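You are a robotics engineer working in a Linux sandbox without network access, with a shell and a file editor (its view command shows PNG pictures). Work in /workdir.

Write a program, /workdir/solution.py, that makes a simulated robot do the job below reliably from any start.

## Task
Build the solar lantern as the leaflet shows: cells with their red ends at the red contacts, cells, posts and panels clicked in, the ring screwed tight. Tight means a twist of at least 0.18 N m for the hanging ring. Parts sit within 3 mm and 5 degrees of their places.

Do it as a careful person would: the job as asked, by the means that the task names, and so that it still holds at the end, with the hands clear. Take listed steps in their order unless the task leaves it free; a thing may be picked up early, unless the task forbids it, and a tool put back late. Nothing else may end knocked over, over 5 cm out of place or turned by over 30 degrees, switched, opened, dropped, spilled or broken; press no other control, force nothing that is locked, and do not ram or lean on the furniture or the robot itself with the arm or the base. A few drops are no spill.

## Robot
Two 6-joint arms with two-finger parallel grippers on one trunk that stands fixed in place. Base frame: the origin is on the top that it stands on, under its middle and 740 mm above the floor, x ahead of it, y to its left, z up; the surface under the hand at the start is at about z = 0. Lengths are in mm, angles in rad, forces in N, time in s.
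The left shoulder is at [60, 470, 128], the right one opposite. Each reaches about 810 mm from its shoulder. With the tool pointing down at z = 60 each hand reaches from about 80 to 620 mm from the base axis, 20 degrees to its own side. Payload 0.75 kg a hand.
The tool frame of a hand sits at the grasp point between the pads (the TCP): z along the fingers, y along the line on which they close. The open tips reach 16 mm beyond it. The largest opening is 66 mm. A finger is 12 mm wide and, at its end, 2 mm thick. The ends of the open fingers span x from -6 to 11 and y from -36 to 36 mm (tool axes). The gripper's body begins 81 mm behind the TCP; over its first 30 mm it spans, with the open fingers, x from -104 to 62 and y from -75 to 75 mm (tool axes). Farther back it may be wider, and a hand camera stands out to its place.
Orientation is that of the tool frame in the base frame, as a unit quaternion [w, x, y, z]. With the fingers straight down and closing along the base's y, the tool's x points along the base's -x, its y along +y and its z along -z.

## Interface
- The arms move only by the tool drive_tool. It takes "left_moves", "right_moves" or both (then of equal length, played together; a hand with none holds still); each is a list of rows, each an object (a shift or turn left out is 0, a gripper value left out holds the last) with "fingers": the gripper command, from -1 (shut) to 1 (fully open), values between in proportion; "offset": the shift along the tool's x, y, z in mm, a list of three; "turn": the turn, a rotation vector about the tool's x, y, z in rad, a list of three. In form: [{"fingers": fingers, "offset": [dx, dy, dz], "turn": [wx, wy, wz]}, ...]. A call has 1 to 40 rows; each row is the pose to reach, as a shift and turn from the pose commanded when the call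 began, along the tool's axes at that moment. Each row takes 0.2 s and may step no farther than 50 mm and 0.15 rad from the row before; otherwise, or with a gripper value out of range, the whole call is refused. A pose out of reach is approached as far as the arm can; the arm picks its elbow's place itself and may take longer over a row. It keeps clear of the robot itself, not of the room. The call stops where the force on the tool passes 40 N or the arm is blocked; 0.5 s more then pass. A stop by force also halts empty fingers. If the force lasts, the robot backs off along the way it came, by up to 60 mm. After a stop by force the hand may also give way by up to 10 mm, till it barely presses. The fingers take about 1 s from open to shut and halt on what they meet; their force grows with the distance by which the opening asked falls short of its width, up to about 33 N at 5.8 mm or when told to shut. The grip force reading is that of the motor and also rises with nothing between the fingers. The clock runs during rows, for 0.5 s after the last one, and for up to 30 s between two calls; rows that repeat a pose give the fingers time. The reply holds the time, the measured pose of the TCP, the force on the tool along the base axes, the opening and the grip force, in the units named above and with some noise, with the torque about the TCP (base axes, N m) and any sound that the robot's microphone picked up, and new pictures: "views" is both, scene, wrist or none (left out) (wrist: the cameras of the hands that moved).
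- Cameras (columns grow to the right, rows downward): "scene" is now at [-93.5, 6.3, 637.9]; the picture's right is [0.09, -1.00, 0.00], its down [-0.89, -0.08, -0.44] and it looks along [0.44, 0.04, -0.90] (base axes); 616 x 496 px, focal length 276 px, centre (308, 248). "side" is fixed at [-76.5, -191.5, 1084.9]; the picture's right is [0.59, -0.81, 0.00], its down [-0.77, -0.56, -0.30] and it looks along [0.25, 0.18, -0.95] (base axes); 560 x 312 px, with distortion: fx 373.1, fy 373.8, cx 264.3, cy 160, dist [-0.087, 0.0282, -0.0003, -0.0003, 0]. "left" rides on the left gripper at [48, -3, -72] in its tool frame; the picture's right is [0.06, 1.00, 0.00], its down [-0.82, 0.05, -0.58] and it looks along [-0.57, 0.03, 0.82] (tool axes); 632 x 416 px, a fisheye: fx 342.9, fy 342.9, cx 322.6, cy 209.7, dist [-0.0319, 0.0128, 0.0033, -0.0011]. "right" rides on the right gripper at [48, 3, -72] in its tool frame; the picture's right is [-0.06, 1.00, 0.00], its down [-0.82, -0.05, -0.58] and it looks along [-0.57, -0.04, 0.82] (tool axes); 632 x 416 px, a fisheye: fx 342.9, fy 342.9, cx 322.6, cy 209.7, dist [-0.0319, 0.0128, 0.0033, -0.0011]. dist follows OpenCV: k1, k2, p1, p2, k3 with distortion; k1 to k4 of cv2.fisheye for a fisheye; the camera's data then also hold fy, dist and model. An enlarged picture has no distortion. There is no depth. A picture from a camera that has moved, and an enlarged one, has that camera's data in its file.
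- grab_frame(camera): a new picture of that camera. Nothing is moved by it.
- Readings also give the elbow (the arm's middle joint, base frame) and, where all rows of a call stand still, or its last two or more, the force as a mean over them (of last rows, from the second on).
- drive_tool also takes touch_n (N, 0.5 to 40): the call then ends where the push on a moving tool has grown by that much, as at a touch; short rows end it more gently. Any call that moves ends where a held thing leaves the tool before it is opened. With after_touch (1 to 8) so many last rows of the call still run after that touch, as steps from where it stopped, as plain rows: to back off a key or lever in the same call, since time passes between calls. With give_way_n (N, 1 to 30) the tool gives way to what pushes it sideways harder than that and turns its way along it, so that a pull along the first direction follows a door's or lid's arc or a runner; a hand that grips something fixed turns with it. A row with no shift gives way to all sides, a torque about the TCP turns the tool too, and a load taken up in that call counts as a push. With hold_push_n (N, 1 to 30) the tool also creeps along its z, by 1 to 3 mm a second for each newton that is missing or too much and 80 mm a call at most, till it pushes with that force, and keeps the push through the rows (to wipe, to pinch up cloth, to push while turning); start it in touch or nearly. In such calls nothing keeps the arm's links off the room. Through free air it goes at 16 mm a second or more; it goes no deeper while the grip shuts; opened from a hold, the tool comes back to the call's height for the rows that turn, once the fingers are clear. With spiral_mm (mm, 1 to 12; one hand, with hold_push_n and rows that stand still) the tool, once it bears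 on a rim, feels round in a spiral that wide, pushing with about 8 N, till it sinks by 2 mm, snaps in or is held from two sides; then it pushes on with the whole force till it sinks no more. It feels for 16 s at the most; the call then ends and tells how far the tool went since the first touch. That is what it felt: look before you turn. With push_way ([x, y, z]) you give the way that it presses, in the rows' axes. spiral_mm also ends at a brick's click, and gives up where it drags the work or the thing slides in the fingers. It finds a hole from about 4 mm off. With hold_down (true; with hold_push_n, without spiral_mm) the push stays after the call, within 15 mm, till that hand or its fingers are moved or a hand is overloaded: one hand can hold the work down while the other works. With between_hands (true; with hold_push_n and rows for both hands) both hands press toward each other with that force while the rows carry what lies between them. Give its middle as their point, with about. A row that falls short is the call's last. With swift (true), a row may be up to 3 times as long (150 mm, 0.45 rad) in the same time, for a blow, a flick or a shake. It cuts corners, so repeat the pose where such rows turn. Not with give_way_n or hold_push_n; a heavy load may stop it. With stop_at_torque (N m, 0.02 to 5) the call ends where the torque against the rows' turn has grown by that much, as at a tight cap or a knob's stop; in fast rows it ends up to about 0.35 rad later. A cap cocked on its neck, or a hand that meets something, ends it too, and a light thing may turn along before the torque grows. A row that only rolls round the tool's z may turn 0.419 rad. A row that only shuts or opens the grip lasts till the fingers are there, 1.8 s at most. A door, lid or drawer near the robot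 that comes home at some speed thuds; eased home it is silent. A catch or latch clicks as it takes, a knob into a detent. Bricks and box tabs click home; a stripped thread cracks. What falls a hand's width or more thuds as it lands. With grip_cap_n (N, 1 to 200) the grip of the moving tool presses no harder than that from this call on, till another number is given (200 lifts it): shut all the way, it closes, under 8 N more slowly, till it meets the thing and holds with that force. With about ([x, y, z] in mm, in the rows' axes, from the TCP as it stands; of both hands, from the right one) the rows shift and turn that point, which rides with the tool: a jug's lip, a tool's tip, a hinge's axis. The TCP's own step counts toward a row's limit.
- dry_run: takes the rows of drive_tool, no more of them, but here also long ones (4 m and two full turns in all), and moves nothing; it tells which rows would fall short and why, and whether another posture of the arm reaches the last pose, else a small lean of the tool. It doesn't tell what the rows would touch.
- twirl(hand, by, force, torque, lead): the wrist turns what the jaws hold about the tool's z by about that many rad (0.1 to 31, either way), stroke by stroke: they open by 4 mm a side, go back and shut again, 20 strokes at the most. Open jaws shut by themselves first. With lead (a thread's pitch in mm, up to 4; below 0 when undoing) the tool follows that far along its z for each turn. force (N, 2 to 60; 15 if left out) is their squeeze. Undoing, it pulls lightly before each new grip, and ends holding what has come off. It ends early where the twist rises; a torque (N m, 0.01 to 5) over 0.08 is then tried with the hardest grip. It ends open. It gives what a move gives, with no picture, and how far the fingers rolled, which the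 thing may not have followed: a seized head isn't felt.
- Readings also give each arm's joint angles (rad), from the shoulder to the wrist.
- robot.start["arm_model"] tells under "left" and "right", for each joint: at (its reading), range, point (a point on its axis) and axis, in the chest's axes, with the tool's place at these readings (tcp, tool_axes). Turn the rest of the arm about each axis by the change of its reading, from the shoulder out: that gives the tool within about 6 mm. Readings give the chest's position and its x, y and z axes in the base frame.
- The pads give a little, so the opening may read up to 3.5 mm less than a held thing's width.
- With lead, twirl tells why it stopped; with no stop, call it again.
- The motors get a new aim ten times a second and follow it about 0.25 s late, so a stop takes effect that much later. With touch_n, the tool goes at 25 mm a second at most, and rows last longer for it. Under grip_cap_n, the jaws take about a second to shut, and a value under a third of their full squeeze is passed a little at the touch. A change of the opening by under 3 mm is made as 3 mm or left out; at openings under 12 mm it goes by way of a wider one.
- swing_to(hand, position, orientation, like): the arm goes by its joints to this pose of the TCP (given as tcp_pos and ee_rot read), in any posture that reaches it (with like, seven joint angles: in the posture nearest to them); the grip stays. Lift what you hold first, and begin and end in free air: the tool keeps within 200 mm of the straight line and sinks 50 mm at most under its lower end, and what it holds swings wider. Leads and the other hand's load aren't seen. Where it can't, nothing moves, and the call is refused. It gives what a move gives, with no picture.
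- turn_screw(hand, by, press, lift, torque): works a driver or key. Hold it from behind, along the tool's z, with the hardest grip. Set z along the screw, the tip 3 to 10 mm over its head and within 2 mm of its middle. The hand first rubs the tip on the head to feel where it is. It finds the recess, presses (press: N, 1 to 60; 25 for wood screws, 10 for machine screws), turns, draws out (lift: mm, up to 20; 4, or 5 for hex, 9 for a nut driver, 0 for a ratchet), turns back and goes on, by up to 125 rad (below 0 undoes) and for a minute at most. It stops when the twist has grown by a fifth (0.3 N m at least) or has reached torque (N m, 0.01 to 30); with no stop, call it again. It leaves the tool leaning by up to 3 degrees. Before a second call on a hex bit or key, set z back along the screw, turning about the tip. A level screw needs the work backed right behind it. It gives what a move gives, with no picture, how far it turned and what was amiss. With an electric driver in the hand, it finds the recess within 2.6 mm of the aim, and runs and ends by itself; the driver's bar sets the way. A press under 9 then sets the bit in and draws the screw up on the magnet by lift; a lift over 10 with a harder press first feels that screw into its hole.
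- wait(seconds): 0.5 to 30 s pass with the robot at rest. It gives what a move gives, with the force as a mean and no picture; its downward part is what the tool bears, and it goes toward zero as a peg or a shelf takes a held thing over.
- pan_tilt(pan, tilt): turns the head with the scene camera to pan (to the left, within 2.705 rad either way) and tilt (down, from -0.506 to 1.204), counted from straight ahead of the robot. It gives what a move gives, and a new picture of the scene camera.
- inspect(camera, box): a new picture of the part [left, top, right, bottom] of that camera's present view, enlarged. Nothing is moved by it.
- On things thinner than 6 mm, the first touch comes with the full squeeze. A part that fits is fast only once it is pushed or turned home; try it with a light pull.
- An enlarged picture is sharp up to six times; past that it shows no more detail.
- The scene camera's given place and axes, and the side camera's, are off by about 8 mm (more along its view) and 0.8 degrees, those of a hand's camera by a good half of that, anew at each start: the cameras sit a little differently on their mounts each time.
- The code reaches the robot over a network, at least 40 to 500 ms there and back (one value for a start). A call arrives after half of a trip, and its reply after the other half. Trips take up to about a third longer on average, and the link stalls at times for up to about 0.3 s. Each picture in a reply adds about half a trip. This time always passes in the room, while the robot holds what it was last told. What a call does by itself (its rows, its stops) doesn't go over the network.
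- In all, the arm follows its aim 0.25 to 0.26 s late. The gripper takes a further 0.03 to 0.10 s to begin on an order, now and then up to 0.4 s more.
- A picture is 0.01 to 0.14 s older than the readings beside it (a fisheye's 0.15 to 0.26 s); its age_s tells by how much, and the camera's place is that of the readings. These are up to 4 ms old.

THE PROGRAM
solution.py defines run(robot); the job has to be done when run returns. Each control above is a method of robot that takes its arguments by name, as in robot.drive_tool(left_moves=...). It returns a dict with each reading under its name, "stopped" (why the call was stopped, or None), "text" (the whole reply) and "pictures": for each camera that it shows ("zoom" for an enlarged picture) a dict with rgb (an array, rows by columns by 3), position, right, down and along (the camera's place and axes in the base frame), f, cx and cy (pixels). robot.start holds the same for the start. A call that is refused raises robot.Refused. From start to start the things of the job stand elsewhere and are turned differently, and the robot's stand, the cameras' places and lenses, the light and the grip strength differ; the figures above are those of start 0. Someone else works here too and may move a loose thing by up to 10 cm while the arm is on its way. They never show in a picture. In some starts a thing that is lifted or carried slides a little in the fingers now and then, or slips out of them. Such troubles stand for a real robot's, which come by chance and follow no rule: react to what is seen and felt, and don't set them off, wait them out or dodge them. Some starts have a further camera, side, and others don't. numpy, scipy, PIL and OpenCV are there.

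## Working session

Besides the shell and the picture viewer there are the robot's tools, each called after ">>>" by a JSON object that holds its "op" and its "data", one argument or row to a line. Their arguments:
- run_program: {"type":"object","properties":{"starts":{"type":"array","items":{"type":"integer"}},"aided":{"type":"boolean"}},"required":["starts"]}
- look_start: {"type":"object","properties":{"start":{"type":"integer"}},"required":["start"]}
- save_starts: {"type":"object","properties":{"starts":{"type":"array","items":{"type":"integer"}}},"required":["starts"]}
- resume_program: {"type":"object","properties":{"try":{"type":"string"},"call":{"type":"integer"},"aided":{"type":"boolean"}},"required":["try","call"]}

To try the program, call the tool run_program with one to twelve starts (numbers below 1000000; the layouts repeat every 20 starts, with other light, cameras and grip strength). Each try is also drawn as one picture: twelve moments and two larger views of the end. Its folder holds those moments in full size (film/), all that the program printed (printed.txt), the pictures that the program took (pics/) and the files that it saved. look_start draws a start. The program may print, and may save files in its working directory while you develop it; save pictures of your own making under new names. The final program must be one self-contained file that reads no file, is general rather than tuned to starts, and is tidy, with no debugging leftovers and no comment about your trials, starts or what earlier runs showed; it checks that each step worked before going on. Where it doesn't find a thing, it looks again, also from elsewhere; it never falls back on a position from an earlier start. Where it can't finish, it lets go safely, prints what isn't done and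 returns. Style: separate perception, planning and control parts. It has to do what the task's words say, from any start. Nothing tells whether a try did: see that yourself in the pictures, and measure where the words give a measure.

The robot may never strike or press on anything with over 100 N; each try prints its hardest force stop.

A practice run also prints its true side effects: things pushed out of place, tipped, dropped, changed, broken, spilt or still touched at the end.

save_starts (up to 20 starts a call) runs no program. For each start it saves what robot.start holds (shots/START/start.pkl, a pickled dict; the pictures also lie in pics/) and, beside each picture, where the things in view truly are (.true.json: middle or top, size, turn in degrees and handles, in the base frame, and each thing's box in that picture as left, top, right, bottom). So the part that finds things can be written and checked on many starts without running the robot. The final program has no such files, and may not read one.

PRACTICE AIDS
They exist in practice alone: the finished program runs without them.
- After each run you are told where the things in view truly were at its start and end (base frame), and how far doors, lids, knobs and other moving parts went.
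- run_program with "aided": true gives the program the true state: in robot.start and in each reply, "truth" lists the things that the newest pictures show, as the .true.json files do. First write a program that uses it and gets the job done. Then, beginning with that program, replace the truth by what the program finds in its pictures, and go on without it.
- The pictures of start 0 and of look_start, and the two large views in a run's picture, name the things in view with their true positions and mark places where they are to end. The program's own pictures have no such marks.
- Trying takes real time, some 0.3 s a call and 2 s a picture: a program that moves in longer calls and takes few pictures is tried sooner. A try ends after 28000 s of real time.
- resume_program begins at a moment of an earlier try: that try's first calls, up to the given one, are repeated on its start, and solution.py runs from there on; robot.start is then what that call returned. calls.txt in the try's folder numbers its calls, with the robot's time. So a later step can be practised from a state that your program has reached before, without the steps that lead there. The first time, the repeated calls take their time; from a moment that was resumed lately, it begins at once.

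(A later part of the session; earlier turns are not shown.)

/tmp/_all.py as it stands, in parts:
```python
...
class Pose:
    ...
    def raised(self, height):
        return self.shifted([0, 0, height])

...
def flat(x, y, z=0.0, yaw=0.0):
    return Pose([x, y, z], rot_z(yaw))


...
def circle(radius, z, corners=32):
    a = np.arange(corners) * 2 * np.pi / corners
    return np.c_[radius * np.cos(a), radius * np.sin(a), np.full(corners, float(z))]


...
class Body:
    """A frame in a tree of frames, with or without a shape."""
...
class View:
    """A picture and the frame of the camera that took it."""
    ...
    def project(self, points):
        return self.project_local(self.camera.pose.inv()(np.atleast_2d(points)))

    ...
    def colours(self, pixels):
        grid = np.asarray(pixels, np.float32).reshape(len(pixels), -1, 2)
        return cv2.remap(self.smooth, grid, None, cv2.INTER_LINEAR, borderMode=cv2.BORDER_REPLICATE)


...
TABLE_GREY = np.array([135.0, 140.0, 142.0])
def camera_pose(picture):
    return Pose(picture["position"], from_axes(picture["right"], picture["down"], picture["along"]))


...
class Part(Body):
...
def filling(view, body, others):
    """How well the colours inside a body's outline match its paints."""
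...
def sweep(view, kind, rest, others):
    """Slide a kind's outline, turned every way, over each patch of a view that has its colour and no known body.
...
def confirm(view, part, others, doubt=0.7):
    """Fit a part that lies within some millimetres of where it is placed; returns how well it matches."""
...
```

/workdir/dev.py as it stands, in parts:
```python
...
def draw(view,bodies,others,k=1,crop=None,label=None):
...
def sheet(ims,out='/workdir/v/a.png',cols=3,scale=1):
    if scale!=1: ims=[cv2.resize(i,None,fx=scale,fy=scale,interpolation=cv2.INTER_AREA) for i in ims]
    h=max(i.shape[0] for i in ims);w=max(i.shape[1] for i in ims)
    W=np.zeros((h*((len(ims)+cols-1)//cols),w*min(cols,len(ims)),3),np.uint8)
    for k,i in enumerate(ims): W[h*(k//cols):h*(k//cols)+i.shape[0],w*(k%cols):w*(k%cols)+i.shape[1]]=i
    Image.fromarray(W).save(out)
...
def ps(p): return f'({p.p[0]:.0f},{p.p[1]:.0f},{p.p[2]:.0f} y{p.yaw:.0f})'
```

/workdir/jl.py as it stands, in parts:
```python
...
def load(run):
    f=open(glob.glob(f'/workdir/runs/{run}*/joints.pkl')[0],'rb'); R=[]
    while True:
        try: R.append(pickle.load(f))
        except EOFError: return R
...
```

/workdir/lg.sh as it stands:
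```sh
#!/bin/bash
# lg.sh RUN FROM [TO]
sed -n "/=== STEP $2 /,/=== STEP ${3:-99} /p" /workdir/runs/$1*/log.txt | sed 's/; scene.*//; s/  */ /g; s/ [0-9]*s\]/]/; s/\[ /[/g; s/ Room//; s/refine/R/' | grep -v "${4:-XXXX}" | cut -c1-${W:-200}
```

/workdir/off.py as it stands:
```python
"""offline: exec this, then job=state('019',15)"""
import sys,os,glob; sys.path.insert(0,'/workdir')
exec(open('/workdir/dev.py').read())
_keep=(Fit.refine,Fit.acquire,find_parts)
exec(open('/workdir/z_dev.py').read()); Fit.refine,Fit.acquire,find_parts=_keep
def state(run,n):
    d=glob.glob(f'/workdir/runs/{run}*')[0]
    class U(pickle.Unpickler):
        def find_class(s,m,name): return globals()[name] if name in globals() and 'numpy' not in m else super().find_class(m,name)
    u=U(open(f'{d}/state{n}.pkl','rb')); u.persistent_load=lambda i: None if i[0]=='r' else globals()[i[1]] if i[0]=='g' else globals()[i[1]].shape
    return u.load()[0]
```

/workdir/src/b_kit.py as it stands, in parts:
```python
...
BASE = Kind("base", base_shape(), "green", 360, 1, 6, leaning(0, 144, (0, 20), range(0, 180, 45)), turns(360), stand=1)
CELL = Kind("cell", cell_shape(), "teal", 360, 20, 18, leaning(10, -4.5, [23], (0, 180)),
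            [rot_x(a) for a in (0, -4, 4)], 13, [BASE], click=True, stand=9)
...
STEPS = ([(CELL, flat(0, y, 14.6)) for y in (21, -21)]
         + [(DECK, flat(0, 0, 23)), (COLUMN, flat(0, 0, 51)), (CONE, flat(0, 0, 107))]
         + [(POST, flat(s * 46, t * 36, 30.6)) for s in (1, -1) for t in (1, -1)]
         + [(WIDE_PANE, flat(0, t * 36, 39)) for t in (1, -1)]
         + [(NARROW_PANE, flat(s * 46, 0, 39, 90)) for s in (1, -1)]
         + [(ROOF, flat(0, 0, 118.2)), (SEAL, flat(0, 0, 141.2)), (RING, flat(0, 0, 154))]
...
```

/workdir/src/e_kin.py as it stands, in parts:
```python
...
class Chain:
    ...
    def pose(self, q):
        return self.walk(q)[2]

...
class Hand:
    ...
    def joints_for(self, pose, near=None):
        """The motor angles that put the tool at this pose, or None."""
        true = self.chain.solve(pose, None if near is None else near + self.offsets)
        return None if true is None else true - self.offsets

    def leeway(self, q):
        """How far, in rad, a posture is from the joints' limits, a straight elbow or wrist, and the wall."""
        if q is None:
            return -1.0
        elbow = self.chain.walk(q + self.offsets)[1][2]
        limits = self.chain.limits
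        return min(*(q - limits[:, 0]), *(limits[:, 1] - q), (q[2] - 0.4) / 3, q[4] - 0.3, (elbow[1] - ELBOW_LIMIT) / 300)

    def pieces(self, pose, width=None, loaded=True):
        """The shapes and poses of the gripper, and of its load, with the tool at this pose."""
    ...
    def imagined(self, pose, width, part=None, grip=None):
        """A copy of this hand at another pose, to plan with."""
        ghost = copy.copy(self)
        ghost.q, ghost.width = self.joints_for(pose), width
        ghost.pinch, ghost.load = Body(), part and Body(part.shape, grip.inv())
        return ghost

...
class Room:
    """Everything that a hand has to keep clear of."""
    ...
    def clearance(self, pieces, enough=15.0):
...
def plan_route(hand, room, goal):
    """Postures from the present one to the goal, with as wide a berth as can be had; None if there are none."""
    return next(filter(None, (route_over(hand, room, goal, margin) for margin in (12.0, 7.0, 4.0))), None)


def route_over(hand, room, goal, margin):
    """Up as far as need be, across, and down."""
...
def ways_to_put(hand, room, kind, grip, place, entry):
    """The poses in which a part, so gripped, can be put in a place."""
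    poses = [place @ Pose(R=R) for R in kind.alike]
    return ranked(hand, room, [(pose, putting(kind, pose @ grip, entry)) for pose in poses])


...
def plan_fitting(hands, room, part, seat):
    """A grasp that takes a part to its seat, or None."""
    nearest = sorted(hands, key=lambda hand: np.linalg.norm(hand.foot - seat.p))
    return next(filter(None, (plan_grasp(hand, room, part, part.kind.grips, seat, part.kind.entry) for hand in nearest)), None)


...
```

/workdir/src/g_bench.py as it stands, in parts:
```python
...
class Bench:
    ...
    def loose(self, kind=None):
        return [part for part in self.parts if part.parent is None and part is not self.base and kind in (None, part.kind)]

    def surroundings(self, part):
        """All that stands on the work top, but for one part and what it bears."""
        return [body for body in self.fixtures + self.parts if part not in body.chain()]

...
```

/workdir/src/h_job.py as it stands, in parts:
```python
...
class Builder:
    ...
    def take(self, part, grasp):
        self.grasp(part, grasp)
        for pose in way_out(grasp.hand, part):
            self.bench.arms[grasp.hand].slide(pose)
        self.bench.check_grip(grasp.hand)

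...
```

```bash
cd /workdir && W=220 ./lg.sh 024_start10 0 | tail -40
```

```text
[89] === STEP 0 call 89 real 125
[89] > install cell (0.0,21.0,14.6 y0.0 l0.0)
[89] > stand_lantern
[89] > grasp base Grasp
[90] < travel (212.7,52.3,206.0 y81.7 l180.0) miss [-0.94 0.78 0.13][-0.14 -0.14 -0.07] F[-3.1 9.2 -3.5] w66.0
[93] R [53] base 0.75/1037 ; base 0.2 0.3 0.3 |0.4 0.1 -0.0
[95] < slide (212.3,51.4,181.3 y81.7 l179.6) miss [0.71 0.71 -0.9 ][0.23 -0.08 0.2 ] F[-0.1 -1.3 2.4] w18.5
[96] < slide (212.4,51.5,161.3 y81.7 l179.6) miss [0.25 0.57 -0.17][0.37 0.04 -0.05] F[0.6 -0.9 2.8] w18.5
[98] < slide (212.3,51.7,168.7 y81.7 l179.5) miss [-0.22 1.01 -1.83][0.48 0.17 0.01] F[-0.6 1.1 -8.3] w5.5
[99] < slide (204.8,23.6,169.8 y81.7 l179.6) 6.00 miss [0.05 0.82 -2.77][0.55 0.02 -0.14] F[-3.1 11.7 -5.6] w5.5
[99] > set_down left (205.0,25.0,1.0 y-53.3 l0.0)
[100] < slide (204.8,23.6,163.8 y81.7 l179.6) miss [-0.24 -0.19 -0.69][0.35 0.07 -0.03] F[3.6 -10.9 -0.2] w5.5
[101] < slide (204.8,23.6,157.8 y81.7 l179.6) miss [-0.65 0.51 2.17][0.04 0.1 -0.02] F[2.1 -10.5 2.4] w5.5
[102] < relax F[-1.1 1.8 -3.7] w5.5
[102] > let_go left None (204.0,25.7,1.0 y-53.3 l0.0)
[104] < slide (204.0,24.4,199.9 y81.7 l179.4) miss [0.21 0.15 -0.11][-0.02 -0.13 0.02] F[-2.8 10.8 -5.2] w13.5
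[108] R [54, 55] base 0.77/2391 ; base -0.0 1.1 0.1 |0.1 -0.2 0.1
[108] > fetch cell (0.0,21.0,14.6 y0.0 l0.0)
[108] > take cell Grasp
[108] > grasp cell Grasp
[109] < travel (57.1,192.6,72.3 y90.2 l156.0) miss [-1.34 0.43 0.62][0.03 -0.09 0.08] F[1.2 -1.4 2.7] w31.5
[112] R [56] cell 0.98/342 ; cell 1.7 -0.9 -0.1 |-0.4 -1.8 -0.5
[114] < slide (56.1,201.9,50.2 y89.5 l157.8) miss [-0.69 -0.18 1.55][-0.17 0.04 0.13] F[-1.1 -4.8 -1.3] w30.4
[115] < slide (56.0,209.5,31.6 y89.5 l157.8) miss [0.1 -0.2 -0.59][0.17 0.03 -0.18] F[-0.7 -2.3 3.4] w30.4
[117] < slide (56.2,209.5,55.7 y89.4 l157.6) miss [0.07 0.44 0.92][0.4 -0.11 0. ] F[0.6 1. -6. ] w16.9
[119] R [57] cell 0.97/289 ; pinch 0.5 0.2 -0.5 |-0.1 1.1 -0.5
[119] < fetch left 
[119] > insert left (0.0,21.0,14.6 y0.0 l0.0)
[119] ! travel there is no free route
[119] ! insert there is no free route
[119] ! install there is no free route
[119] end call 119 real 154
```

```bash
cd /workdir && cat > t_a.py <<'E'
exec(open('/workdir/off.py').read())
d='runs/024_start12/pics/'
def raw(n):
    p=json.load(open(d+n+'.json')); p['rgb']=np.array(Image.open(d+n+'.png').convert('RGB')); return p
body=Body(local=camera_pose(raw('006_scene')))
whole=View(raw('007_scene'),body)
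points=np.array([200,0,0])+np.vstack([circle(r,0) for r in (80,95,110)])
gain=TABLE_GREY/np.median(whole.colours(whole.project(points))[:,0],axis=0); print(gain)
v=View(dict(raw('009_zoom'),rgb=raw('009_zoom')['rgb']*gain),body)
pl=sorted(sweep(v,BASE,flat(0,0,1),[]),key=lambda e:-e[0])
F=[]
for s,p in pl[:8]:
    P=Part(BASE,p); m=confirm(v,P,[],12); print(f'{s:.2f}',ps(p),'->',ps(P.pose),round(m,2),round(filling(v,P,[]),2)); F.append(P)
sheet([draw(v,[f],[f]) for f in F[:3]],cols=3)
E
python3 t_a.py; cat shots/12/pics/*scene.true.json | head -30
```

```text
[0.86 0.85 0.87]
0.56 (226.0,59.2,1.0 y74.3 l0.0) -> (232.8,60.4,-13.0 y-103.2 l0.4) 0.35 0.37
0.45 (222.2,60.6,1.0 y82.2 l0.0) -> (232.7,60.4,-13.0 y-103.3 l0.5) 0.36 0.37
0.32 (224.1,60.9,1.0 y66.5 l0.0) -> (232.6,60.4,-12.8 y-103.2 l0.5) 0.34 0.37
0.29 (232.8,48.3,1.0 y-11.7 l0.0) -> (231.1,50.3,11.0 y167.9 l4.3) 0.24 0.33
0.28 (231.7,84.6,1.0 y74.3 l0.0) -> (235.5,88.6,-6.9 y77.7 l2.2) 0.1 0.19
0.26 (214.0,51.2,1.0 y-11.7 l0.0) -> (200.6,54.9,22.0 y-13.1 l7.4) 0.18 0.3
0.25 (231.7,88.0,1.0 y74.3 l0.0) -> (236.6,88.7,-8.3 y76.3 l1.7) 0.11 0.2
0.25 (236.7,63.6,1.0 y-11.7 l0.0) -> (226.8,59.7,28.4 y-13.0 l2.0) 0.17 0.28
{"time_s": 0.0, "things": [{"name": "lantern base", "centre": [235.0, 43.0, 80.0], "size": [112.0, 94.0, 161.0], "yaw": -105.0, "tilt": 0, "foot_top_z": [0.0, 161.0], "box": [279, 220, 324, 268]}, {"name": "lantern deck", "centre": [105.0, -210.0, 22.0], "size": [112.0, 92.0, 28.0], "yaw": -90.0, "tilt": 0, "foot_top_z": [8.0, 36.0], "box": [368, 278, 413, 315]}, {"name": "led column", "centre": [255.0, -330.0, 36.0], "size": [24.0, 23.0, 56.0], "yaw": -90.0, "tilt": 0, "foot_top_z": [8.0, 64.0], "box": [421, 240, 438, 255]}, {"name": "mirror cone", "centre": [195.0, -330.0, 15.0], "size": [47.0, 45.0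, 14.0], "yaw": -90.0, "tilt": 0, "foot_top_z": [8.0, 22.0], "box": [420, 261, 438, 277]}, {"name": "wide frosted pane", "centre": [198.0, 338.0, 50.0], "size": [85.0, 3.0, 83.0], "yaw": -89.0, "tilt": 2, "foot_top_z": [8.0, 91.0], "box": [177, 237, 216, 252]}, {"name": "narrow frosted pane", "centre": [199.0, 228.0, 50.0], "size": [65.0, 3.0, 83.0], "yaw": -89.0, "tilt": 2, "foot_top_z": [8.0, 91.0], "box": [220, 240, 249, 254]}, {"name": "wide frosted pane", "centre": [258.0, 339.0, 50.0], "size": [85.0, 3.0, 83.0], "yaw": -89.0, "tilt": 2, "foot_top_z": [8.0, 91.0], "box": [184, 219, 221, 235]}, {"name": "narrow frosted pane", "centre": [259.0, 229.0, 50.0], "size": [65.0, 3.0, 83.0], "yaw": -89.0, "tilt": 2, "foot_top_z": [8.0, 91.0], "box": [225, 222, 253, 237]}, {"name": "lantern roof", "centre": [230.0, -210.0, 20.0], "size": [120.0, 100.0, 23.0], "yaw": -90.0, "tilt": 0, "foot_top_z": [8.0, 31.0], "box": [365, 239, 409, 273]}, {"name": "red seal", "centre": [130.0, -330.0, 12.0], "size": [22.0, 21.0, 8.0], "yaw": -90.0, "tilt": 0, "foot_top_z": [8.0, 16.0], "box": [427, 287, 437, 296]}, {"name": "lantern cell", "centre": [36.0, 336.0, 20.0], "size": [65.0, 18.0, 18.0], "yaw": -89.0, "tilt": 0, "foot_top_z": [11.0, 29.0], "box": [172, 300, 199, 309]}, {"name": "lantern cell", "centre": [38.0, 226.0, 20.0], "size": [65.0, 18.0, 18.0], "yaw": -89.0, "tilt": 0, "foot_top_z": [11.0, 29.0], "box": [213, 303, 239, 312]}, {"name": "corner post", "centre": [116.0, 357.0, 55.0], "size": [12.0, 12.0, 93.0], "yaw": -89.0, "tilt": 0, "foot_top_z": [9.0, 102.0], "box": [170, 262, 190, 278]}, {"name": "corner post", "centre": [117.0, 307.0, 55.0], "size": [12.0, 12.0, 93.0], "yaw": -89.0, "tilt": 0, "foot_top_z": [9.0, 102.0], "box": [189, 263, 208, 279]}, {"name": "corner post",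 "centre": [118.0, 257.0, 55.0], "size": [12.0, 12.0, 93.0], "yaw": -89.0, "tilt": 0, "foot_top_z": [9.0, 102.0], "box": [209, 265, 225, 281]}, {"name": "corner post", "centre": [118.0, 207.0, 55.0], "size": [12.0, 12.0, 93.0], "yaw": -89.0, "tilt": 0, "foot_top_z": [9.0, 102.0], "box": [229, 266, 242, 282]}]}
```

View /workdir/v/a.png

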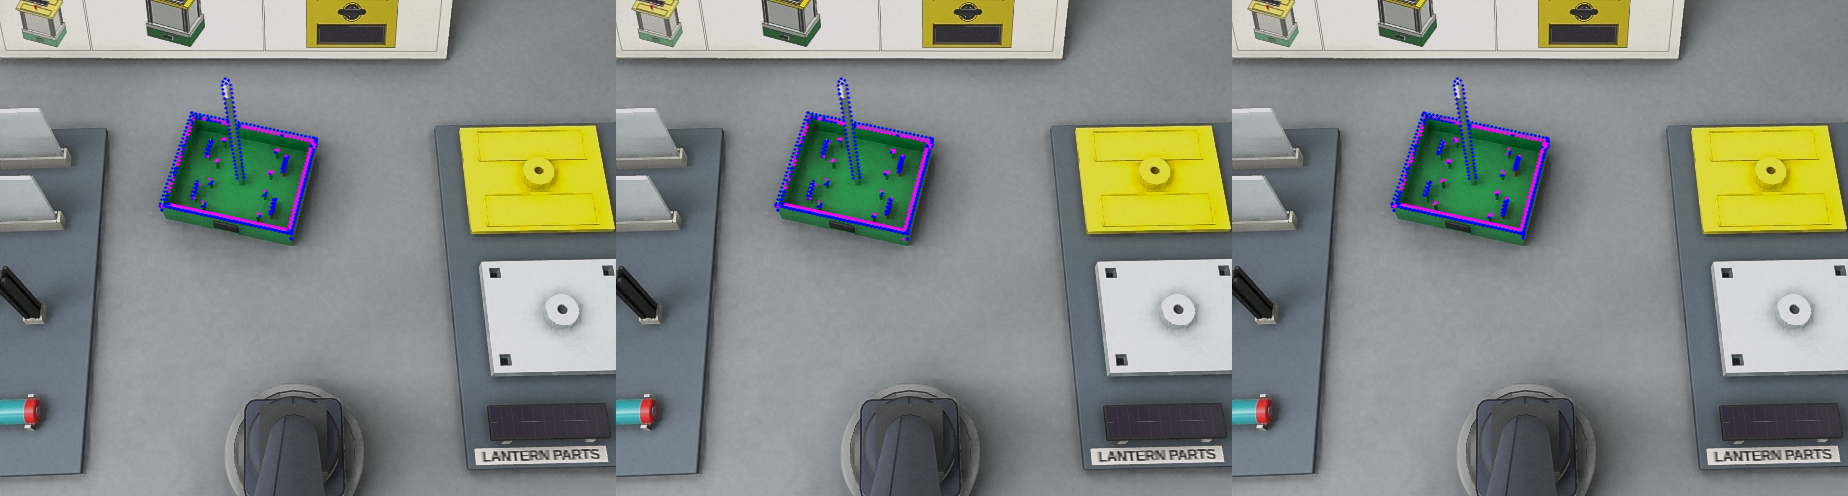

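```bash
cd /workdir && ls ds | head -30; cat t_find.py x_tiles.py; ls runs
```

```text
baseA.png
baseA_full.png
baseB.png
baseB_full.png
baseC.png
baseC_full.png
baseD.png
baseD_full.png
baseE.png
baseE_full.png
baseF.png
baseF_full.png
cams.pkl
cellA.png
cellA_full.png
cellB.png
cellB_full.png
colA.png
colA_full.png
colB.png
colB_full.png
coneA.png
coneA_full.png
coneB.png
coneB_full.png
deckA.png
deckA_full.png
deckB.png
deckB_full.png
g0.png
exec(open('/workdir/dev.py').read())
NAMES={BASE:'lantern base',DECK:'lantern deck',ROOF:'lantern roof',COLUMN:'led column',CONE:'mirror cone',SEAL:'red seal',CELL:'lantern cell',POST:'corner post',WIDE_PANE:'wide frosted pane',NARROW_PANE:'narrow frosted pane',RING:'ring',PANEL:'panel'}
ims=[]
for st in map(int,sys.argv[1:]):
    d=pickle.load(open(f'runs/008_start{st}/tiles.pkl','rb')); T=d['truth']; T=T['things'] if isinstance(T,dict) else T
    T=T+[dict(name='ring',centre=[75,-330,0],yaw=-90),dict(name='panel',centre=[22,-192,0],yaw=-90),dict(name='panel',centre=[22,-308,0],yaw=-90)]
    cam=Body(local=camera_pose(d['whole'])); v=View(d['whole'],cam)
    g=TABLE_GREY/np.median(v.colours(v.project(np.vstack([circle(r,0) for r in(80,95,110)])+[200,0,0]))[:,0],axis=0)
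    views=[View(dict(p,rgb=p['rgb']*g),cam) for p in d['tiles']]
    print('start',st,g); fixed=[Body(foot_shape(),flat(60,y)) for y in(470,-470)]+[Body(mast_shape(),flat(22,0))]
    t=time.time(); parts=find_parts(views,[BASE,DECK,ROOF],fixed,12); print([round(p.match,2) for p in parts],time.time()-t)
    tp=[Part(k,flat(*x['centre'][:2],k.rest,x['yaw'])) for k in (BASE,DECK,ROOF,CELL) for x in T if x['name']==NAMES[k]]
    f=Fit({cam:spread(8,14,1,1)},tp).acquire(views[0],tp[1:3],40); f.refine([(v,tp) for v in views],12); parts=tp[:3]
    w=View(dict(d['whole'],rgb=d['whole']['rgb']*g),cam)
    t=time.time(); L=find_parts([w],[LEAFLET],fixed+parts,4); print('leaflet',[(round(p.match,2),p.pose.p,p.pose.yaw) for p in L],time.time()-t)
    kinds=[k for k,_ in STEPS if k not in (DECK,ROOF)]
    t=time.time(); F=find_parts(views,kinds,fixed+parts+L); out=[]
    for p in F:
        x=min([x for x in T if x['name']==NAMES[p.kind]],key=lambda x:np.hypot(*(p.pose.p[:2]-x['centre'][:2])))
        out.append(f"{p.kind.name[:6]} {p.match:.2f}:{np.hypot(*(p.pose.p[:2]-x['centre'][:2])):.0f}/{wrap(p.pose.yaw-x['yaw'],p.kind.period or 1):.0f}")
    print(len(F),'of',len(kinds),f'{time.time()-t:.0f}s',', '.join(out))
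    ims+=[draw(w,F+L+fixed,F+L+fixed+parts)]
sheet(ims[:4],cols=2)
import pickle
def run(robot):
    link=Link(robot); arms=[Arm(link,h) for h in link.hands]
    room=Room([])
    for a in arms:
        s=np.sign(a.hand.foot[1]); a.travel(room,Pose([340,430*s,240],hand_down(a.hand.azimuth([340,430*s])+180)))
    r=link.call('pan_tilt',pan=0,tilt=1.15)
    p=r['pictures']['scene']; body=Body(local=camera_pose(p)); cam=Camera(link,'scene',body)
    out={'whole':p,'truth':r.get('truth'),'tiles':[]}
    for y in (-250,0,250):
        pts=np.vstack([oblong((-30,340),(y-170,y+170),z) for z in (0,100)])
        px=np.clip(cam.whole.project(pts),0,[616,496]); box=np.r_[px.min(0),px.max(0)].astype(int).tolist()
        out['tiles'].append(link.call('inspect',camera='scene',box=box)['pictures']['zoom'])
    pickle.dump(out,open('tiles.pkl','wb'))
002_start4
003_start4
004_start4
005_start23
005_start4
006_start23
006_start4
007_start4
008_start11
008_start13
008_start16
008_start2
008_start3
008_start5
009_start2
009_start3
010_start25
010_start31
011_start3
012_start3
012_start6
013_start6
014_start6
015_start6
016_start6
017_start6
018_start3
018_start6
019_start6
020_start6
021_start6
022_start6
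023_start6
024_start0
024_start10
024_start12
024_start17
```

```bash
cd /workdir && cat > t_a.py <<'E'
exec(open('/workdir/off.py').read())
job=state('024_start10',0); b=job.bench
b.base.local=flat(204,26.8,1,-53.2)
part=min(b.loose(CELL),key=lambda p:abs(p.pose.p[1])); seat=STEPS[0][1]
room=Room(b.surroundings(part)); place=b.base.pose@seat
g=plan_fitting(b.hands,room,part,place); print(g.hand.side,ps(g.put),ps(g.put@g.grip))
h=g.hand
L=h.imagined((part.pose@g.take@g.grip).raised(25),17,part,g.grip)
for e,p in ways_to_put(L,room,CELL,g.grip,place,13):
    goal=(p@g.grip).raised(23); q=L.joints_for(goal)
    print(round(e,2),ps(goal),q,L.leeway(q),room.clearance(L.pieces(goal)),[bool(route_over(L,room,goal,m)) for m in (12,7,4)], bool(plan_route(L,b.room(h),goal)))
print(L.q)
for dz in (25,50,75,100,125,150,175,200):
    q=L.joints_for(goal.raised(dz)); print(dz,q,round(L.leeway(q),2),room.clearance(L.pieces(goal.raised(dz))))
E
python3 t_a.py
```

```text
left (220.8,39.4,15.6 y-53.2 l0.0) (231.7,24.9,27.0 y126.8 l157.0)
1.87 (231.7,24.9,50.0 y126.8 l157.0) [1.17 0.81 0.95 0.09 1.73 0.27] 0.18458546455677982 2.4972815579720535 [True, True, True] True
1.64 (232.3,25.4,50.0 y125.1 l156.7) [1.15 0.8  0.98 0.14 1.7  0.23] 0.19351106177059507 3.1927716810328306 [False, False, False] False
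[ 1.58  0.14  2.07 -0.    1.31  0.05]
25 [1.15 0.78 0.93 0.14 1.77 0.24] 0.18 3.0590970856414685
50 [1.15 0.77 0.87 0.14 1.84 0.25] 0.16 3.2704207158363703
75 [1.15 0.76 0.8  0.15 1.92 0.27] 0.13 5.656500543723034
100 [1.15 0.77 0.7  0.16 2.01 0.28] 0.1 5.763321369651137
125 [1.15 0.8  0.56 0.17 2.12 0.3 ] 0.05 9.354253589810765
150 None -1.0 15.0
175 None -1.0 15.0
200 None -1.0 15.0
```

```bash
cd /workdir && for r in 024_start17 024_start0; do echo $r; grep -E "=== STEP|< relax|< press|< dip|TRUE|clicks" runs/$r/log.txt | sed 's/  */ /g; s/ [0-9]*s\]/]/; s/F\[[^]]*\]//; s/TRUE base ([^)]*)/TRUE/' | cut -c1-130 | awk '/=== STEP/{printf "\n%s %s: ", $3,$4; next} /TRUE/{next} {sub(/^\[[0-9]*\] *<? */,""); sub(/w[0-9.]* load/,""); printf "%s | ", $0}'; echo; done | cut -c1-420
```

```text
024_start17

STEP 0: relax  w5.0 | dip 8.18  (-0.9,20.6,24.3 y-0.5 l4.2) | relax  (0.3,21.1,16.5 y-0.5 l4.3) | press 6  (0.2,21.1,16.6 y-0.7 l4.2) | press 10  (0.1,21.0,16.5 y-0.5 l4.5) | press 14  (0.0,21.0,16.4 y-0.4 l4.7) | press 18  (-0.3,21.1,16.6 y-0.2 l5.0) | press 22  (-0.7,20.9,15.1 y-0.2 l5.0) | relax  (-0.7,20.5,14.8 y-0.3 l5.2) | clicks 1 | 
STEP 1: dip 8.08  (-0.7,-20.8,25.7 y0.0 l1.1) | dip -5.10  (0.5,-20.7,31.1 y0.1 l1.1) | dip 9.19  (0.1,-20.5,23.2 y0.1 l0.4) | relax  (0.3,-21.1,16.3 y-0.0 l1.6) | press 6  (0.3,-20.9,14.9 y-0.1 l1.4) | relax  (0.3,-21.0,15.0 y-0.1 l1.5) | clicks 2 | 
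STEP 2: dip 7.75  (-0.5,0.1,153.0 y179.8 l1.1) | relax  (0.9,0.5,32.3 y176.3 l1.0) | clicks 2 | 
STEP 3: dip 9.67  (-1.7,0.3,157.1 y135.3 l0.6) | relax  (0.5,0.8,50.1 y134.9 l0.2) | clicks 2 | 
STEP 4: dip 5.89  (-0.2,0.6,153.9 y119.7 l0.6) | relax  (0.5,0.4,106.7 y119.6 l0.5) | clicks 2 | 
STEP 5: dip 4.53  (45.3,35.9,33.4 y179.7 l0.9) | relax  (46.3,35.6,30.6 y-179.6 l0.7) | press 6  (45.8,35.9,29.7 y-179.7 l0.6) | press 10  (45.7,36.0,29.5 y-179.8 l0.5) | press 14  (46.2,35.9,28.7 y-179.8 l0.6) | relax  (46.0,35.7,28.7 y-179.8 l0.5) | clicks 3 | 
STEP 6: dip 5.32  (44.8,-36.5,32.8 y179.8 l2.8) | relax  (46.2,-35.7,29.0 y179.4 l1.5) | press 6  (46.0,-35.8,28.4 y179.4 l1.5) | press 10  (46.1,-35.6,27.4 y179.4 l1.4) | relax  (46.6,-35.9,28.7 y179.4 l1.4) | clicks 4 | 
STEP 7: dip 8.24  (-46.5,36.1,32.3 y179.9 l1.0) | relax  (-45.9,36.0,32.4 y-179.9 l0.3) | press 6  (-46.0,36.5,32.0 y-179.9 l0.2) | press 10  (-46.0,36.5,31.9 y-179.9 l0.2) | press 14  (-46.2,36.3,31.0 y-179.9 l0.3) | relax  (-46.0,36.1,31.0 y-180.0 l0.3) | clicks 5 | 
STEP 8: dip 10.01  (-46.5,-35.8,32.7 y-179.8 l1.3) | relax  (-45.9,-35.9,32.3 y179.8 l0.4) | press 6  (-45.3,-36.2,32.0 y179.8 l0.5) | press 10  (-45.8,-35.9,31.3 y179.8 l0.4) | relax  (-45.7,-35.9,31.3 y179.8 l0.4) | clicks 6 | 
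STEP 9: dip 11.75  (0.5,36.8,117.3 y-179.7 l0.9) | relax  (-3.0,35.5,39.4 y-179.9 l1.9) | clicks 6 | 
STEP 10: dip 9.08  (1.5,-34.6,119.7 y-179.7 l0.8) | relax  (-3.5,-37.1,39.2 y-178.9 l2.2) | clicks 6 | 
STEP 11: dip 8.58  (46.4,0.7,121.0 y90.0 l0.1) | relax  (45.4,-0.5,42.7 y90.2 l0.2) | clicks 6 | 
STEP 12: dip 9.04  (-45.8,0.4,120.2 y-90.1 l0.7) | relax  (-46.7,-0.2,46.6 y-90.2 l0.2) | clicks 6 | 
STEP 13: 
024_start0

STEP 0: relax  w4.9 | dip 8.83  (-0.5,21.0,22.8 y-0.0 l4.2) | relax  (0.0,20.9,18.1 y-0.0 l5.3) | press 6  (-0.3,20.8,18.0 y-0.2 l5.3) | press 10  (-0.5,20.8,17.9 y-0.2 l5.0) | press 14  (-0.7,20.8,17.8 y-0.1 l5.1) | press 18  (-1.3,20.6,17.5 y-0.2 l4.9) | press 22  (-3.4,20.4,15.2 y-0.3 l4.6) | relax  (-3.4,20.6,15.3 y-0.2 l4.7) | clicks 1 | 
STEP 1: dip 6.85  (-0.8,-21.4,25.3 y-0.2 l4.3) | dip -5.45  (-0.5,-20.6,30.1 y-0.1 l4.5) | dip 7.13  (-0.8,-21.3,22.7 y-0.1 l4.9) | relax  (0.2,-21.1,19.6 y0.1 l4.4) | press 6  (0.1,-21.2,17.1 y0.2 l4.4) | press 10  (0.2,-21.1,14.3 y0.2 l4.4) | relax  (0.2,-20.9,14.3 y0.2 l4.4) | clicks 2 | 
STEP 2: dip 8.66  (0.0,0.4,154.5 y-180.0 l1.0) | relax  (-0.9,0.5,32.0 y-179.5 l0.2) | clicks 2 | 
STEP 3: dip 9.90  (-0.3,0.8,154.6 y-45.1 l1.0) | relax  (-0.6,-0.1,50.3 y-44.8 l1.5) | clicks 2 | 
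STEP 4: dip 8.55  (0.6,-0.4,153.6 y119.9 l1.2) | relax  (-0.3,0.1,106.9 y119.9 l0.5) | clicks 2 | 
STEP 5: dip 8.24  (45.0,36.1,33.4 y179.9 l0.8) | relax  (46.8,36.1,32.5 y180.0 l0.6) | press 6  (45.4,36.0,32.3 y180.0 l0.3) | press 10  (45.3,36.0,32.2 y180.0 l0.3) | press 14  (45.6,36.3,31.3 y180.0 l0.3) | relax  (46.2,36.7,33.0 y180.0 l0.4) | clicks 3 | 
STEP 6: dip 4.89  (44.8,-35.6,33.4 y179.8 l1.4) | relax  (46.7,-35.6,33.0 y-179.6 l1.6) | press 6  (45.8,-35.9,31.2 y-179.6 l1.4) | press 10  (46.2,-35.9,30.0 y-179.6 l1.4) | relax  (45.9,-35.8,30.0 y-179.6 l1.3) | clicks 4 | 
STEP 7: dip 8.86  (-46.3,36.0,34.4 y179.9 l0.8) | relax  (-45.5,35.9,32.0 y-179.8 l0.3) | press 6  (-45.9,35.8,31.8 y-179.8 l0.3) | press 10  (-46.0,35.8,31.7 y-179.8 l0.3) | press 14  (-45.9,35.9,31.0 y-179.8 l0.3) | relax  (-46.0,36.0,31.1 y-179.8 l0.3) | clicks 5 | 
STEP 8: dip 6.19  (-46.4,-36.4,37.7 y-179.9 l2.0) | dip -4.01  (-45.3,-36.1,41.6 y-180.0 l1.7) | dip 8.57  (-46.8,-36.1,37.1 y-179.7 l4.5) | dip -4.56  (-47.2,-36.6,42.0 y-179.6 l4.2) | dip 7.33  (-46.7,-35.9,35.9 y-179.9 l6.2) | relax  (-38.0,-35.9,36.3 y179.7 l5.6) | press 6  (-37.8,-36.7,36.2 y179.7 l5.6) | press 10  (-38.4,-36.7,36.1 y179.7 l5.5) | press 14  (-41.8,-36.7,35.3 y179.6 l4.8) | press 18  (-46.6,-36.7
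```

```bash
cd /workdir && for r in 024_start17 024_start0; do grep -B1 "\] *clicks" runs/$r/log.txt | grep refine | sed 's/  */ /g; s/ [0-9]*s\]/]/; s/scene[^;]*;//' | cut -c1-200; done
```

```text
[154] refine [66, 67] base 0.85/2041, cell 0.75/165 ; base -0.9 -0.5 0.6 |0.1 0.1 -0.0;  cell 0.3 0.0 -0.9 |-0.6 -0.8 -0.6
[213] refine [82, 83] base 0.67/1405, cell 0.95/204, cell 0.90/134 ; base -0.1 -0.0 0.1 |0.1 0.3 -0.1;  cell 0.3 0.2 0.2 |0.8 1.1 -0.3
[260] refine [94, 95] deck 0.97/691, base 0.92/545 ; base 1.2 0.7 0.1 |-0.2 -0.1 -0.4;  deck 0.0 0.3 -0.2 |-0.3 0.1 -0.1
[314] refine [108, 109] deck 0.96/732, base 0.91/252, LED column 0.84/190 ; base -0.1 0.5 -0.0 |0.1 0.0 -0.0;  LED column 0.3 -0.1 -0.9 |1.0 0.3 -0.2
[354] refine [120, 121] deck 0.96/681, base 0.88/257, LED column 0.85/66, mirror cone 0.64/174 ; base -0.1 0.4 -0.1 |0.1 0.1 0.0;  mirror cone 0.3 -0.1 -0.8 |-1.3 0.1 0.0
[392] refine [130, 131] deck 0.97/612, post 0.90/480 ; base -0.4 -0.0 0.3 |0.1 0.1 0.0;  post -0.1 0.0 0.9 |-0.1 0.1 1.0
[444] refine [144, 145] deck 0.96/434, post 0.95/445, post 0.92/248 ; base -1.1 -0.1 -0.2 |0.3 0.3 -0.1;  post -0.0 -0.1 0.4 |-0.0 0.2 -0.1
[492] refine [156, 157] deck 0.93/614, post 0.95/250, post 0.89/339, post 0.92/500 ; base -0.3 -0.1 -0.5 |0.3 -0.0 -0.2;  post 0.1 -0.1 1.0 |-0.0 -0.1 0.0
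[543] refine [170, 171] deck 0.90/508, post 0.89/268, post 0.95/481, post 0.92/253, post 0.95/225 ; base 0.0 -0.1 -0.7 |0.2 0.2 -0.0;  post -0.1 0.1 0.5 |-0.0 0.0 -0.2
[592] refine [182, 183] deck 0.90/522, wide pane 0.93/238, post 0.90/454, post 0.95/266, post 0.87/380, post 0.87/350 ; base -0.2 -0.4 0.0 |0.2 0.2 0.2;  wide pane -0.6 0.5 -1.0 |0.0 -0.0 0.1
[636] refine [194, 195] deck 0.88/437, wide pane 0.82/190, wide pane 0.84/246, post 0.86/276, post 0.89/327, post 0.93/286, post 0.95/203 ; base -0.4 -0.0 -0.4 |0.2 0.3 0.1;  wide pane 0.1 0.9 -0.6 |0
[696] refine [208, 209] deck 0.83/299, narrow pane 0.69/101, post 0.88/173, post 0.86/215, post 0.93/545, post 0.83/153 ; base -0.1 -0.2 -0.1 |0.5 0.1 -0.0;  narrow pane -0.2 0.1 1.1 |0.0 -0.7 -0.0
[758] refine [222, 223] deck 0.86/310, narrow pane 0.67/155, narrow pane 0.92/167, post 0.79/278, post 0.93/573, post 0.83/198, post 0.90/226 ; base -0.1 -0.2 -0.5 |0.1 0.0 0.0;  narrow pane -0.5 0.2 
[156] refine [68, 69] base 0.80/2075, cell 0.83/159 ; base -3.1 -0.1 0.4 |-0.1 -0.1 0.1;  cell -0.0 -0.1 -0.7 |-0.8 -0.7 -0.4
[224] refine [88, 89] base 0.73/1770, cell 0.96/203, cell 0.87/117 ; base -0.3 -0.1 -0.2 |-0.4 0.0 -0.0;  cell 0.0 0.1 -0.6 |-0.1 0.1 0.3
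[268] refine [102, 103] deck 0.97/727, base 0.91/810 ; base -0.4 0.0 0.3 |-0.2 -0.2 0.0;  deck -0.3 0.2 -0.3 |-0.2 0.0 -0.4
[326] refine [116, 117] deck 0.88/711, base 0.81/477, LED column 0.84/303 ; base -0.2 -0.1 0.0 |-0.1 -0.2 0.1;  LED column 0.2 -0.2 -0.9 |0.1 -1.2 -0.0
[358] refine [126, 127] deck 0.97/825, base 0.72/290, LED column 0.84/56, mirror cone 0.68/162 ; base -0.4 0.2 -0.4 |-0.0 -0.2 -0.0;  mirror cone -0.0 -0.0 0.1 |-0.0 0.4 0.0
[404] refine [138, 139] deck 0.97/613, post 0.89/392 ; base -0.4 0.1 -0.1 |-0.0 -0.1 0.4;  post -0.1 0.0 0.6 |0.1 -0.1 -0.2
[447] refine [150, 151] deck 0.95/449, post 0.90/291, post 0.89/303 ; base -1.2 0.1 0.1 |0.0 0.0 -0.2;  post -0.2 -0.0 0.5 |0.1 0.1 1.0
[510] refine [164, 165] deck 0.92/603, post 0.91/358, post 0.89/134, post 0.91/371 ; base -0.4 0.1 -0.4 |-0.1 -0.1 0.2;  post -0.0 -0.0 0.8 |0.0 0.1 -0.1
```

```bash
cd /workdir && W=170 ./lg.sh 024_start17 2 3 | tail -22; W=170 ./lg.sh 024_start0 2 3 | tail -14
```

```text
[225] R [85] deck 0.90/264 ; pinch -0.1 -0.1 -0.2 |0.0 -0.1 -0.2
[225] < fetch right 
[225] > insert right (0.0,0.0,23.0 y0.0 l0.0)
[227] < travel (204.2,17.3,206.2 y-63.4 l158.8) miss [-0.12 0.41 0.12][0.08 0.05 -0.09] F[-3.5 -10.4 -4.9] w24.5 load(-1.1,0.1,170.1 y179.9 l0.1)
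[230] R [86, 87] base 0.74/737, deck 0.87/802 ; base -0.7 0.9 1.3 |-0.1 -0.1 -0.1
[231] < slide (205.7,17.9,200.2 y-63.7 l158.6) miss [-0.14 -0.13 0.01][0.34 0.06 -0.13] F[-0.4 0.9 3.1] w24.5 load(0.1,-0.4,163.0 y179.9 l0.3)
[234] R [88, 89] base 0.72/740, deck 0.77/706 ; base -0.3 -0.1 1.2 |-0.1 0.0 0.0
[234] < trim (205.6,18.1,197.1 y-63.6 l158.6) 0.00 point miss [-0.1 -0.31 2.75] F[0.2 1.8 2.3] w24.5 load(0.3,-0.3,162.7 y179.8 l0.3)
[235] < dip 7.75 F[-2. -5.3 -2. ] w24.5 load(-0.5,0.1,153.0 y179.8 l1.1)
[236] < slide (205.6,18.1,69.1 y-63.6 l158.6) miss [-1.23 1.05 0.56][-0. 0.06 0.38] F[1.5 2.3 4.4] w24.5 load(-1.0,-1.3,32.6 y-179.6 l0.1)
[239] R [90, 91] base 0.70/637, deck 0.94/846 ; base -1.0 -1.3 0.8 |0.1 0.1 0.2
[249] < trim (204.1,19.0,63.9 y-63.2 l158.6) 0.69 point miss [0.64 0.12 6.23] F[-1.6 -1. -1.3] w24.5 load(-0.2,0.6,33.2 y-179.9 l0.2)
[250] < slide (204.1,19.0,56.9 y-63.2 l158.6) miss [0.12 0.84 12.44][0.58 0.04 -0.35] F[1.3 -5.1 17.9] w24.1 load(-1.2,0.0,32.5 y179.6 l0.6)
[253] R [92, 93] base 0.72/597, deck 0.94/867 ; base -0.5 -0.4 1.0 |-0.1 0.4 0.1
[254] < relax F[-2. -4.4 -1.9] w24.1 load(0.9,0.5,32.3 y176.3 l1.0)
[254] < insert (0.0,0.0,23.0 y180.0 l0.0) 
[254] > let_go right base (0.0,0.0,23.0 y180.0 l0.0)
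[256] < slide (211.6,6.0,106.6 y-63.3 l158.2) miss [-0.57 1.61 1.85][0.05 -0.06 0.17] F[-0.3 -0.8 -4.6] w28.1
[260] R [94, 95] deck 0.97/691, base 0.92/545 ; base 1.2 0.7 0.1 |-0.2 -0.1 -0.4
[260] clicks 2
[260] TRUE base (200.0,21.0,0.0 y-93.0 l0.0) lantern deck [-0. 1.] z24.0 y179 t0
[260] === STEP 3 call 260 real 313
[252] < dip 8.66 F[-0.8 -5.4 -0.9] w25.0 load(0.0,0.4,154.5 y-180.0 l1.0)
[253] < slide (199.5,13.2,67.9 y-131.4 l159.0) miss [-0.32 0.8 0.82][0.3 0.22 0.31] F[-2.4 1.3 4.3] w25.0 load(-1.0,-0.1,32.8 y-179.7 l0.4)
[256] R [98, 99] base 0.76/396, deck 0.82/493 ; base -0.0 -0.1 0.1 |0.1 -0.2 0.1
[257] < trim (199.3,12.9,63.3 y-131.3 l158.7) 0.29 point miss [-0.03 1.28 5.59] F[0.3 2.7 -0.4] w25.0 load(-1.2,0.4,32.6 y180.0 l0.2)
[258] < slide (199.3,12.9,56.3 y-131.3 l158.7) miss [0.44 1.22 11.65][0.89 -0.51 0.13] F[-1.3 -5.4 18.2] w25.0 load(-1.4,1.3,31.7 y-179.9 l1.0)
[261] R [100, 101] base 0.76/393, deck 0.85/506 ; base 0.0 0.2 0.1 |0.1 -0.2 -0.0
[262] < relax F[-1.4 -2. 1.2] w25.0 load(-0.9,0.5,32.0 y-179.5 l0.2)
[262] < insert (-0.0,0.0,23.0 y-180.0 l0.0) 
[262] > let_go right base (-0.0,0.0,23.0 y-180.0 l0.0)
[264] < slide (189.9,2.9,105.3 y-131.3 l157.6) miss [0.08 0. 0.07][0.22 -0.18 0.26] F[2.6 9. -1.9] w28.9
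[268] R [102, 103] deck 0.97/727, base 0.91/810 ; base -0.4 0.0 0.3 |-0.2 -0.2 0.0
[268] clicks 2
[268] TRUE base (199.0,16.0,0.0 y-71.0 l0.0) lantern deck [0. 1.] z24.0 y179 t0
[268] === STEP 3 call 268 real 300
```

```bash
cd /workdir && for r in runs/01[1-9]* runs/02*; do grep -E "=== STEP|< relax|< press|< dip|snap|< travel.*load" $r/log.txt | sed 's/  */ /g; s/ [0-9]*s\]/]/; s/F\[[^]]*\]//; s/miss .*load//' | awk -v r=$r '/=== STEP/{on=($4<3); if(on) printf "\n%s %s: ", r,$4; next} on{sub(/^\[[0-9]*\] *<? */,""); sub(/w[0-9.]* load/,""); sub(/CALL drive_tool None/,""); printf "%s | ", $0}'; done | sed 's/([-0-9.]*,[-0-9.]*,\([-0-9.]*\) y[-0-9.]* l\([0-9]\)\.[0-9])/z\1/g; s/runs.//; s/  */ /g' | cut -c1-330; echo; W=170 ./lg.sh 024_start0 0 1 | tail -22
```

```text
011_start3 0: 
012_start3 0: travel Room (225.5,39.4,50.5 y88.9 l156.9) z38.2 | press 6 z16.8 | press 10 z16.6 | press 14 z16.5 | press 18 z16.3 | ['heard: snap'] | press 22 z15.2 | press 26 z14.8 | relax z15.0 | 
012_start3 1: 
012_start6 0: travel Room (242.4,74.2,50.5 y100.6 l156.9) z39.9 | press 6 z16.8 | press 10 z16.8 | press 14 z16.8 | press 18 z16.7 | ['heard: snap'] | press 22 z15.1 | press 26 z15.1 | relax z14.9 | 
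012_start6 1: 
013_start6 1: 
014_start6 0: travel Room (242.5,74.3,51.1 y100.7 l156.8) z36.8 | 
015_start6 0: 
016_start6 0: 
017_start6 0: 
018_start3 0: travel Room (225.0,39.4,50.4 y89.7 l156.6) z38.1 | dip 7.59 z23.3 | ['heard: snap'] | press 6 z16.1 | relax z16.2 | 
018_start3 1: travel Room (181.2,8.3,50.7 y87.9 l158.2) z38.9 | dip 7.89 z23.0 | press 6 z17.1 | ['heard: snap'] | press 10 z14.1 | relax z14.1 | 
018_start3 2: 
018_start6 0: travel Room (241.9,74.9,50.1 y100.9 l156.7) z36.8 | dip 9.14 z24.1 | press 6 z16.4 | press 10 z16.4 | press 14 z16.4 | press 18 z16.0 | ['heard: snap'] | press 22 z14.8 | relax z14.7 | 
018_start6 1: travel Room (204.3,37.0,50.3 y99.0 l157.4) z39.3 | dip 6.68 z23.9 | press 6 z16.4 | ['heard: snap'] | press 10 z14.5 | relax z14.3 | 
018_start6 2: 
019_start6 1: travel Room (204.4,36.7,50.7 y99.1 l157.4) z39.6 | dip 8.44 z25.5 | dip -6.00 z30.6 | dip 10.07 z24.7 | press 6 z19.4 | ['heard: snap'] | press 10 z15.5 | relax z14.7 | 
019_start6 2: travel Room (221.7,56.5,205.6 y-141.2 l158.7) z169.6 | dip 6.18 z154.3 | relax z31.8 | 
024_start0 0: relax w4.9 | travel Room (218.5,31.9,51.1 y110.7 l156.5) z37.5 | dip 8.83 z22.8 | relax z18.1 | press 6 z18.0 | press 10 z17.9 | press 14 z17.8 | press 18 z17.5 | ['heard: snap'] | press 22 z15.2 | relax z15.3 | 
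024_start0 1: travel Room (187.6,-9.2,51.7 y108.2 l157.6) z37.7 | dip 6.85 z25.3 | dip -5.45 z30.1 | dip 7.13 z22.7 | relax z19.6 | press 6 z17.1 | ['heard: snap'] | press 10 z14.3 | relax z14.3 | 
024_start0 2: travel Room (199.4,12.4,206.0 y-131.5 l159.1) z169.9 | dip 8.66 z154.5 | relax z32.0 | 
024_start10 0: relax w5.5 | 
024_start17 0: relax w5.0 | travel Room (227.2,31.2,51.1 y89.1 l156.9) z38.0 | dip 8.18 z24.3 | relax z16.5 | press 6 z16.6 | press 10 z16.5 | press 14 z16.4 | press 18 z16.6 | ['heard: snap'] | press 22 z15.1 | relax z14.8 | 
024_start17 1: travel Room (181.6,1.4,52.1 y87.2 l158.3) z38.2 | dip 8.08 z25.7 | dip -5.10 z31.1 | dip 9.19 z23.2 | relax z16.3 | ['heard: snap'] | press 6 z14.9 | relax z15.0 | 
024_start17 2: travel Room (204.2,17.3,206.2 y-63.4 l158.8) z170.1 | dip 7.75 z153.0 | relax z32.3 | 

[135] < trim (218.4,31.3,41.3 y110.6 l156.5) 0.92 point miss [0.13 -0.86 3.87] F[0.5 -0.7 -1.6] w16.6 load(0.9,20.8,31.5 y-0.1 l4.0)
[138] R [64, 65] base 0.71/1726, cell 0.73/163 ; base -0.1 -0.2 0.4 |-0.1 -0.1 0.0
[138] < trim (218.2,31.3,41.4 y110.6 l156.5) 0.00 point miss [0.26 -0.91 3.83] F[-0.3 -0.4 -2.2] w16.6 load(1.0,20.9,31.4 y-0.1 l4.0)
[139] < dip 8.83 F[-1.9 3.8 1. ] w16.6 load(-0.5,21.0,22.8 y-0.0 l4.2)
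[140] < slide (218.2,31.3,25.4 y110.6 l156.5) miss [0.25 -0.19 5.09][-0.17 0.16 -0.17] F[-1.6 4.3 13. ] w16.6 load(0.3,21.1,16.7 y-0.2 l4.2)
[143] R [66, 67] base 0.76/1526, cell 0.72/141 ; base 0.1 0.2 0.4 |-0.1 -0.0 0.0
[144] < relax F[-1. 2.2 -2. ] w16.6 load(0.0,20.9,18.1 y-0.0 l5.3)
[144] < insert (-0.0,21.0,14.6 y0.0 l4.0) 
[144] > press_home left 1
[145] < press 6 F[0.1 -0.2 6.7] w16.6 load(-0.3,20.8,18.0 y-0.2 l5.3)
[146] < press 10 F[1.2 -1.7 10.8] w16.6 load(-0.5,20.8,17.9 y-0.2 l5.0)
[147] < press 14 F[1.9 -6.1 12.6] w16.6 load(-0.7,20.8,17.8 y-0.1 l5.1)
[148] < press 18 F[3.5 -9. 15.6] w16.6 load(-1.3,20.6,17.5 y-0.2 l4.9)
[149] CALL drive_tool None ['heard: snap']
[149] < press 22 F[3.4 -8.1 16.8] w16.6 load(-3.4,20.4,15.2 y-0.3 l4.6)
[150] < relax F[0.5 -1.1 -2.4] w16.6 load(-3.4,20.6,15.3 y-0.2 l4.7)
[150] > let_go left base (-0.0,21.0,14.6 y0.0 l4.0)
[152] < slide (214.3,48.9,65.1 y110.3 l157.6) miss [-0.28 -1.12 1.35][-0.32 -0.29 -0.19] F[3.5 -7.7 -2.8] w20.7
[156] R [68, 69] base 0.80/2075, cell 0.83/159 ; base -3.1 -0.1 0.4 |-0.1 -0.1 0.1
[156] clicks 1
[156] TRUE base (199.0,15.0,0.0 y-71.0 l0.0) lantern cell [-1. 22.] z6.0 y0 t3
[156] === STEP 1 call 156 real 191grep: runs/020_start6/log.txt: No such file or directory
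```

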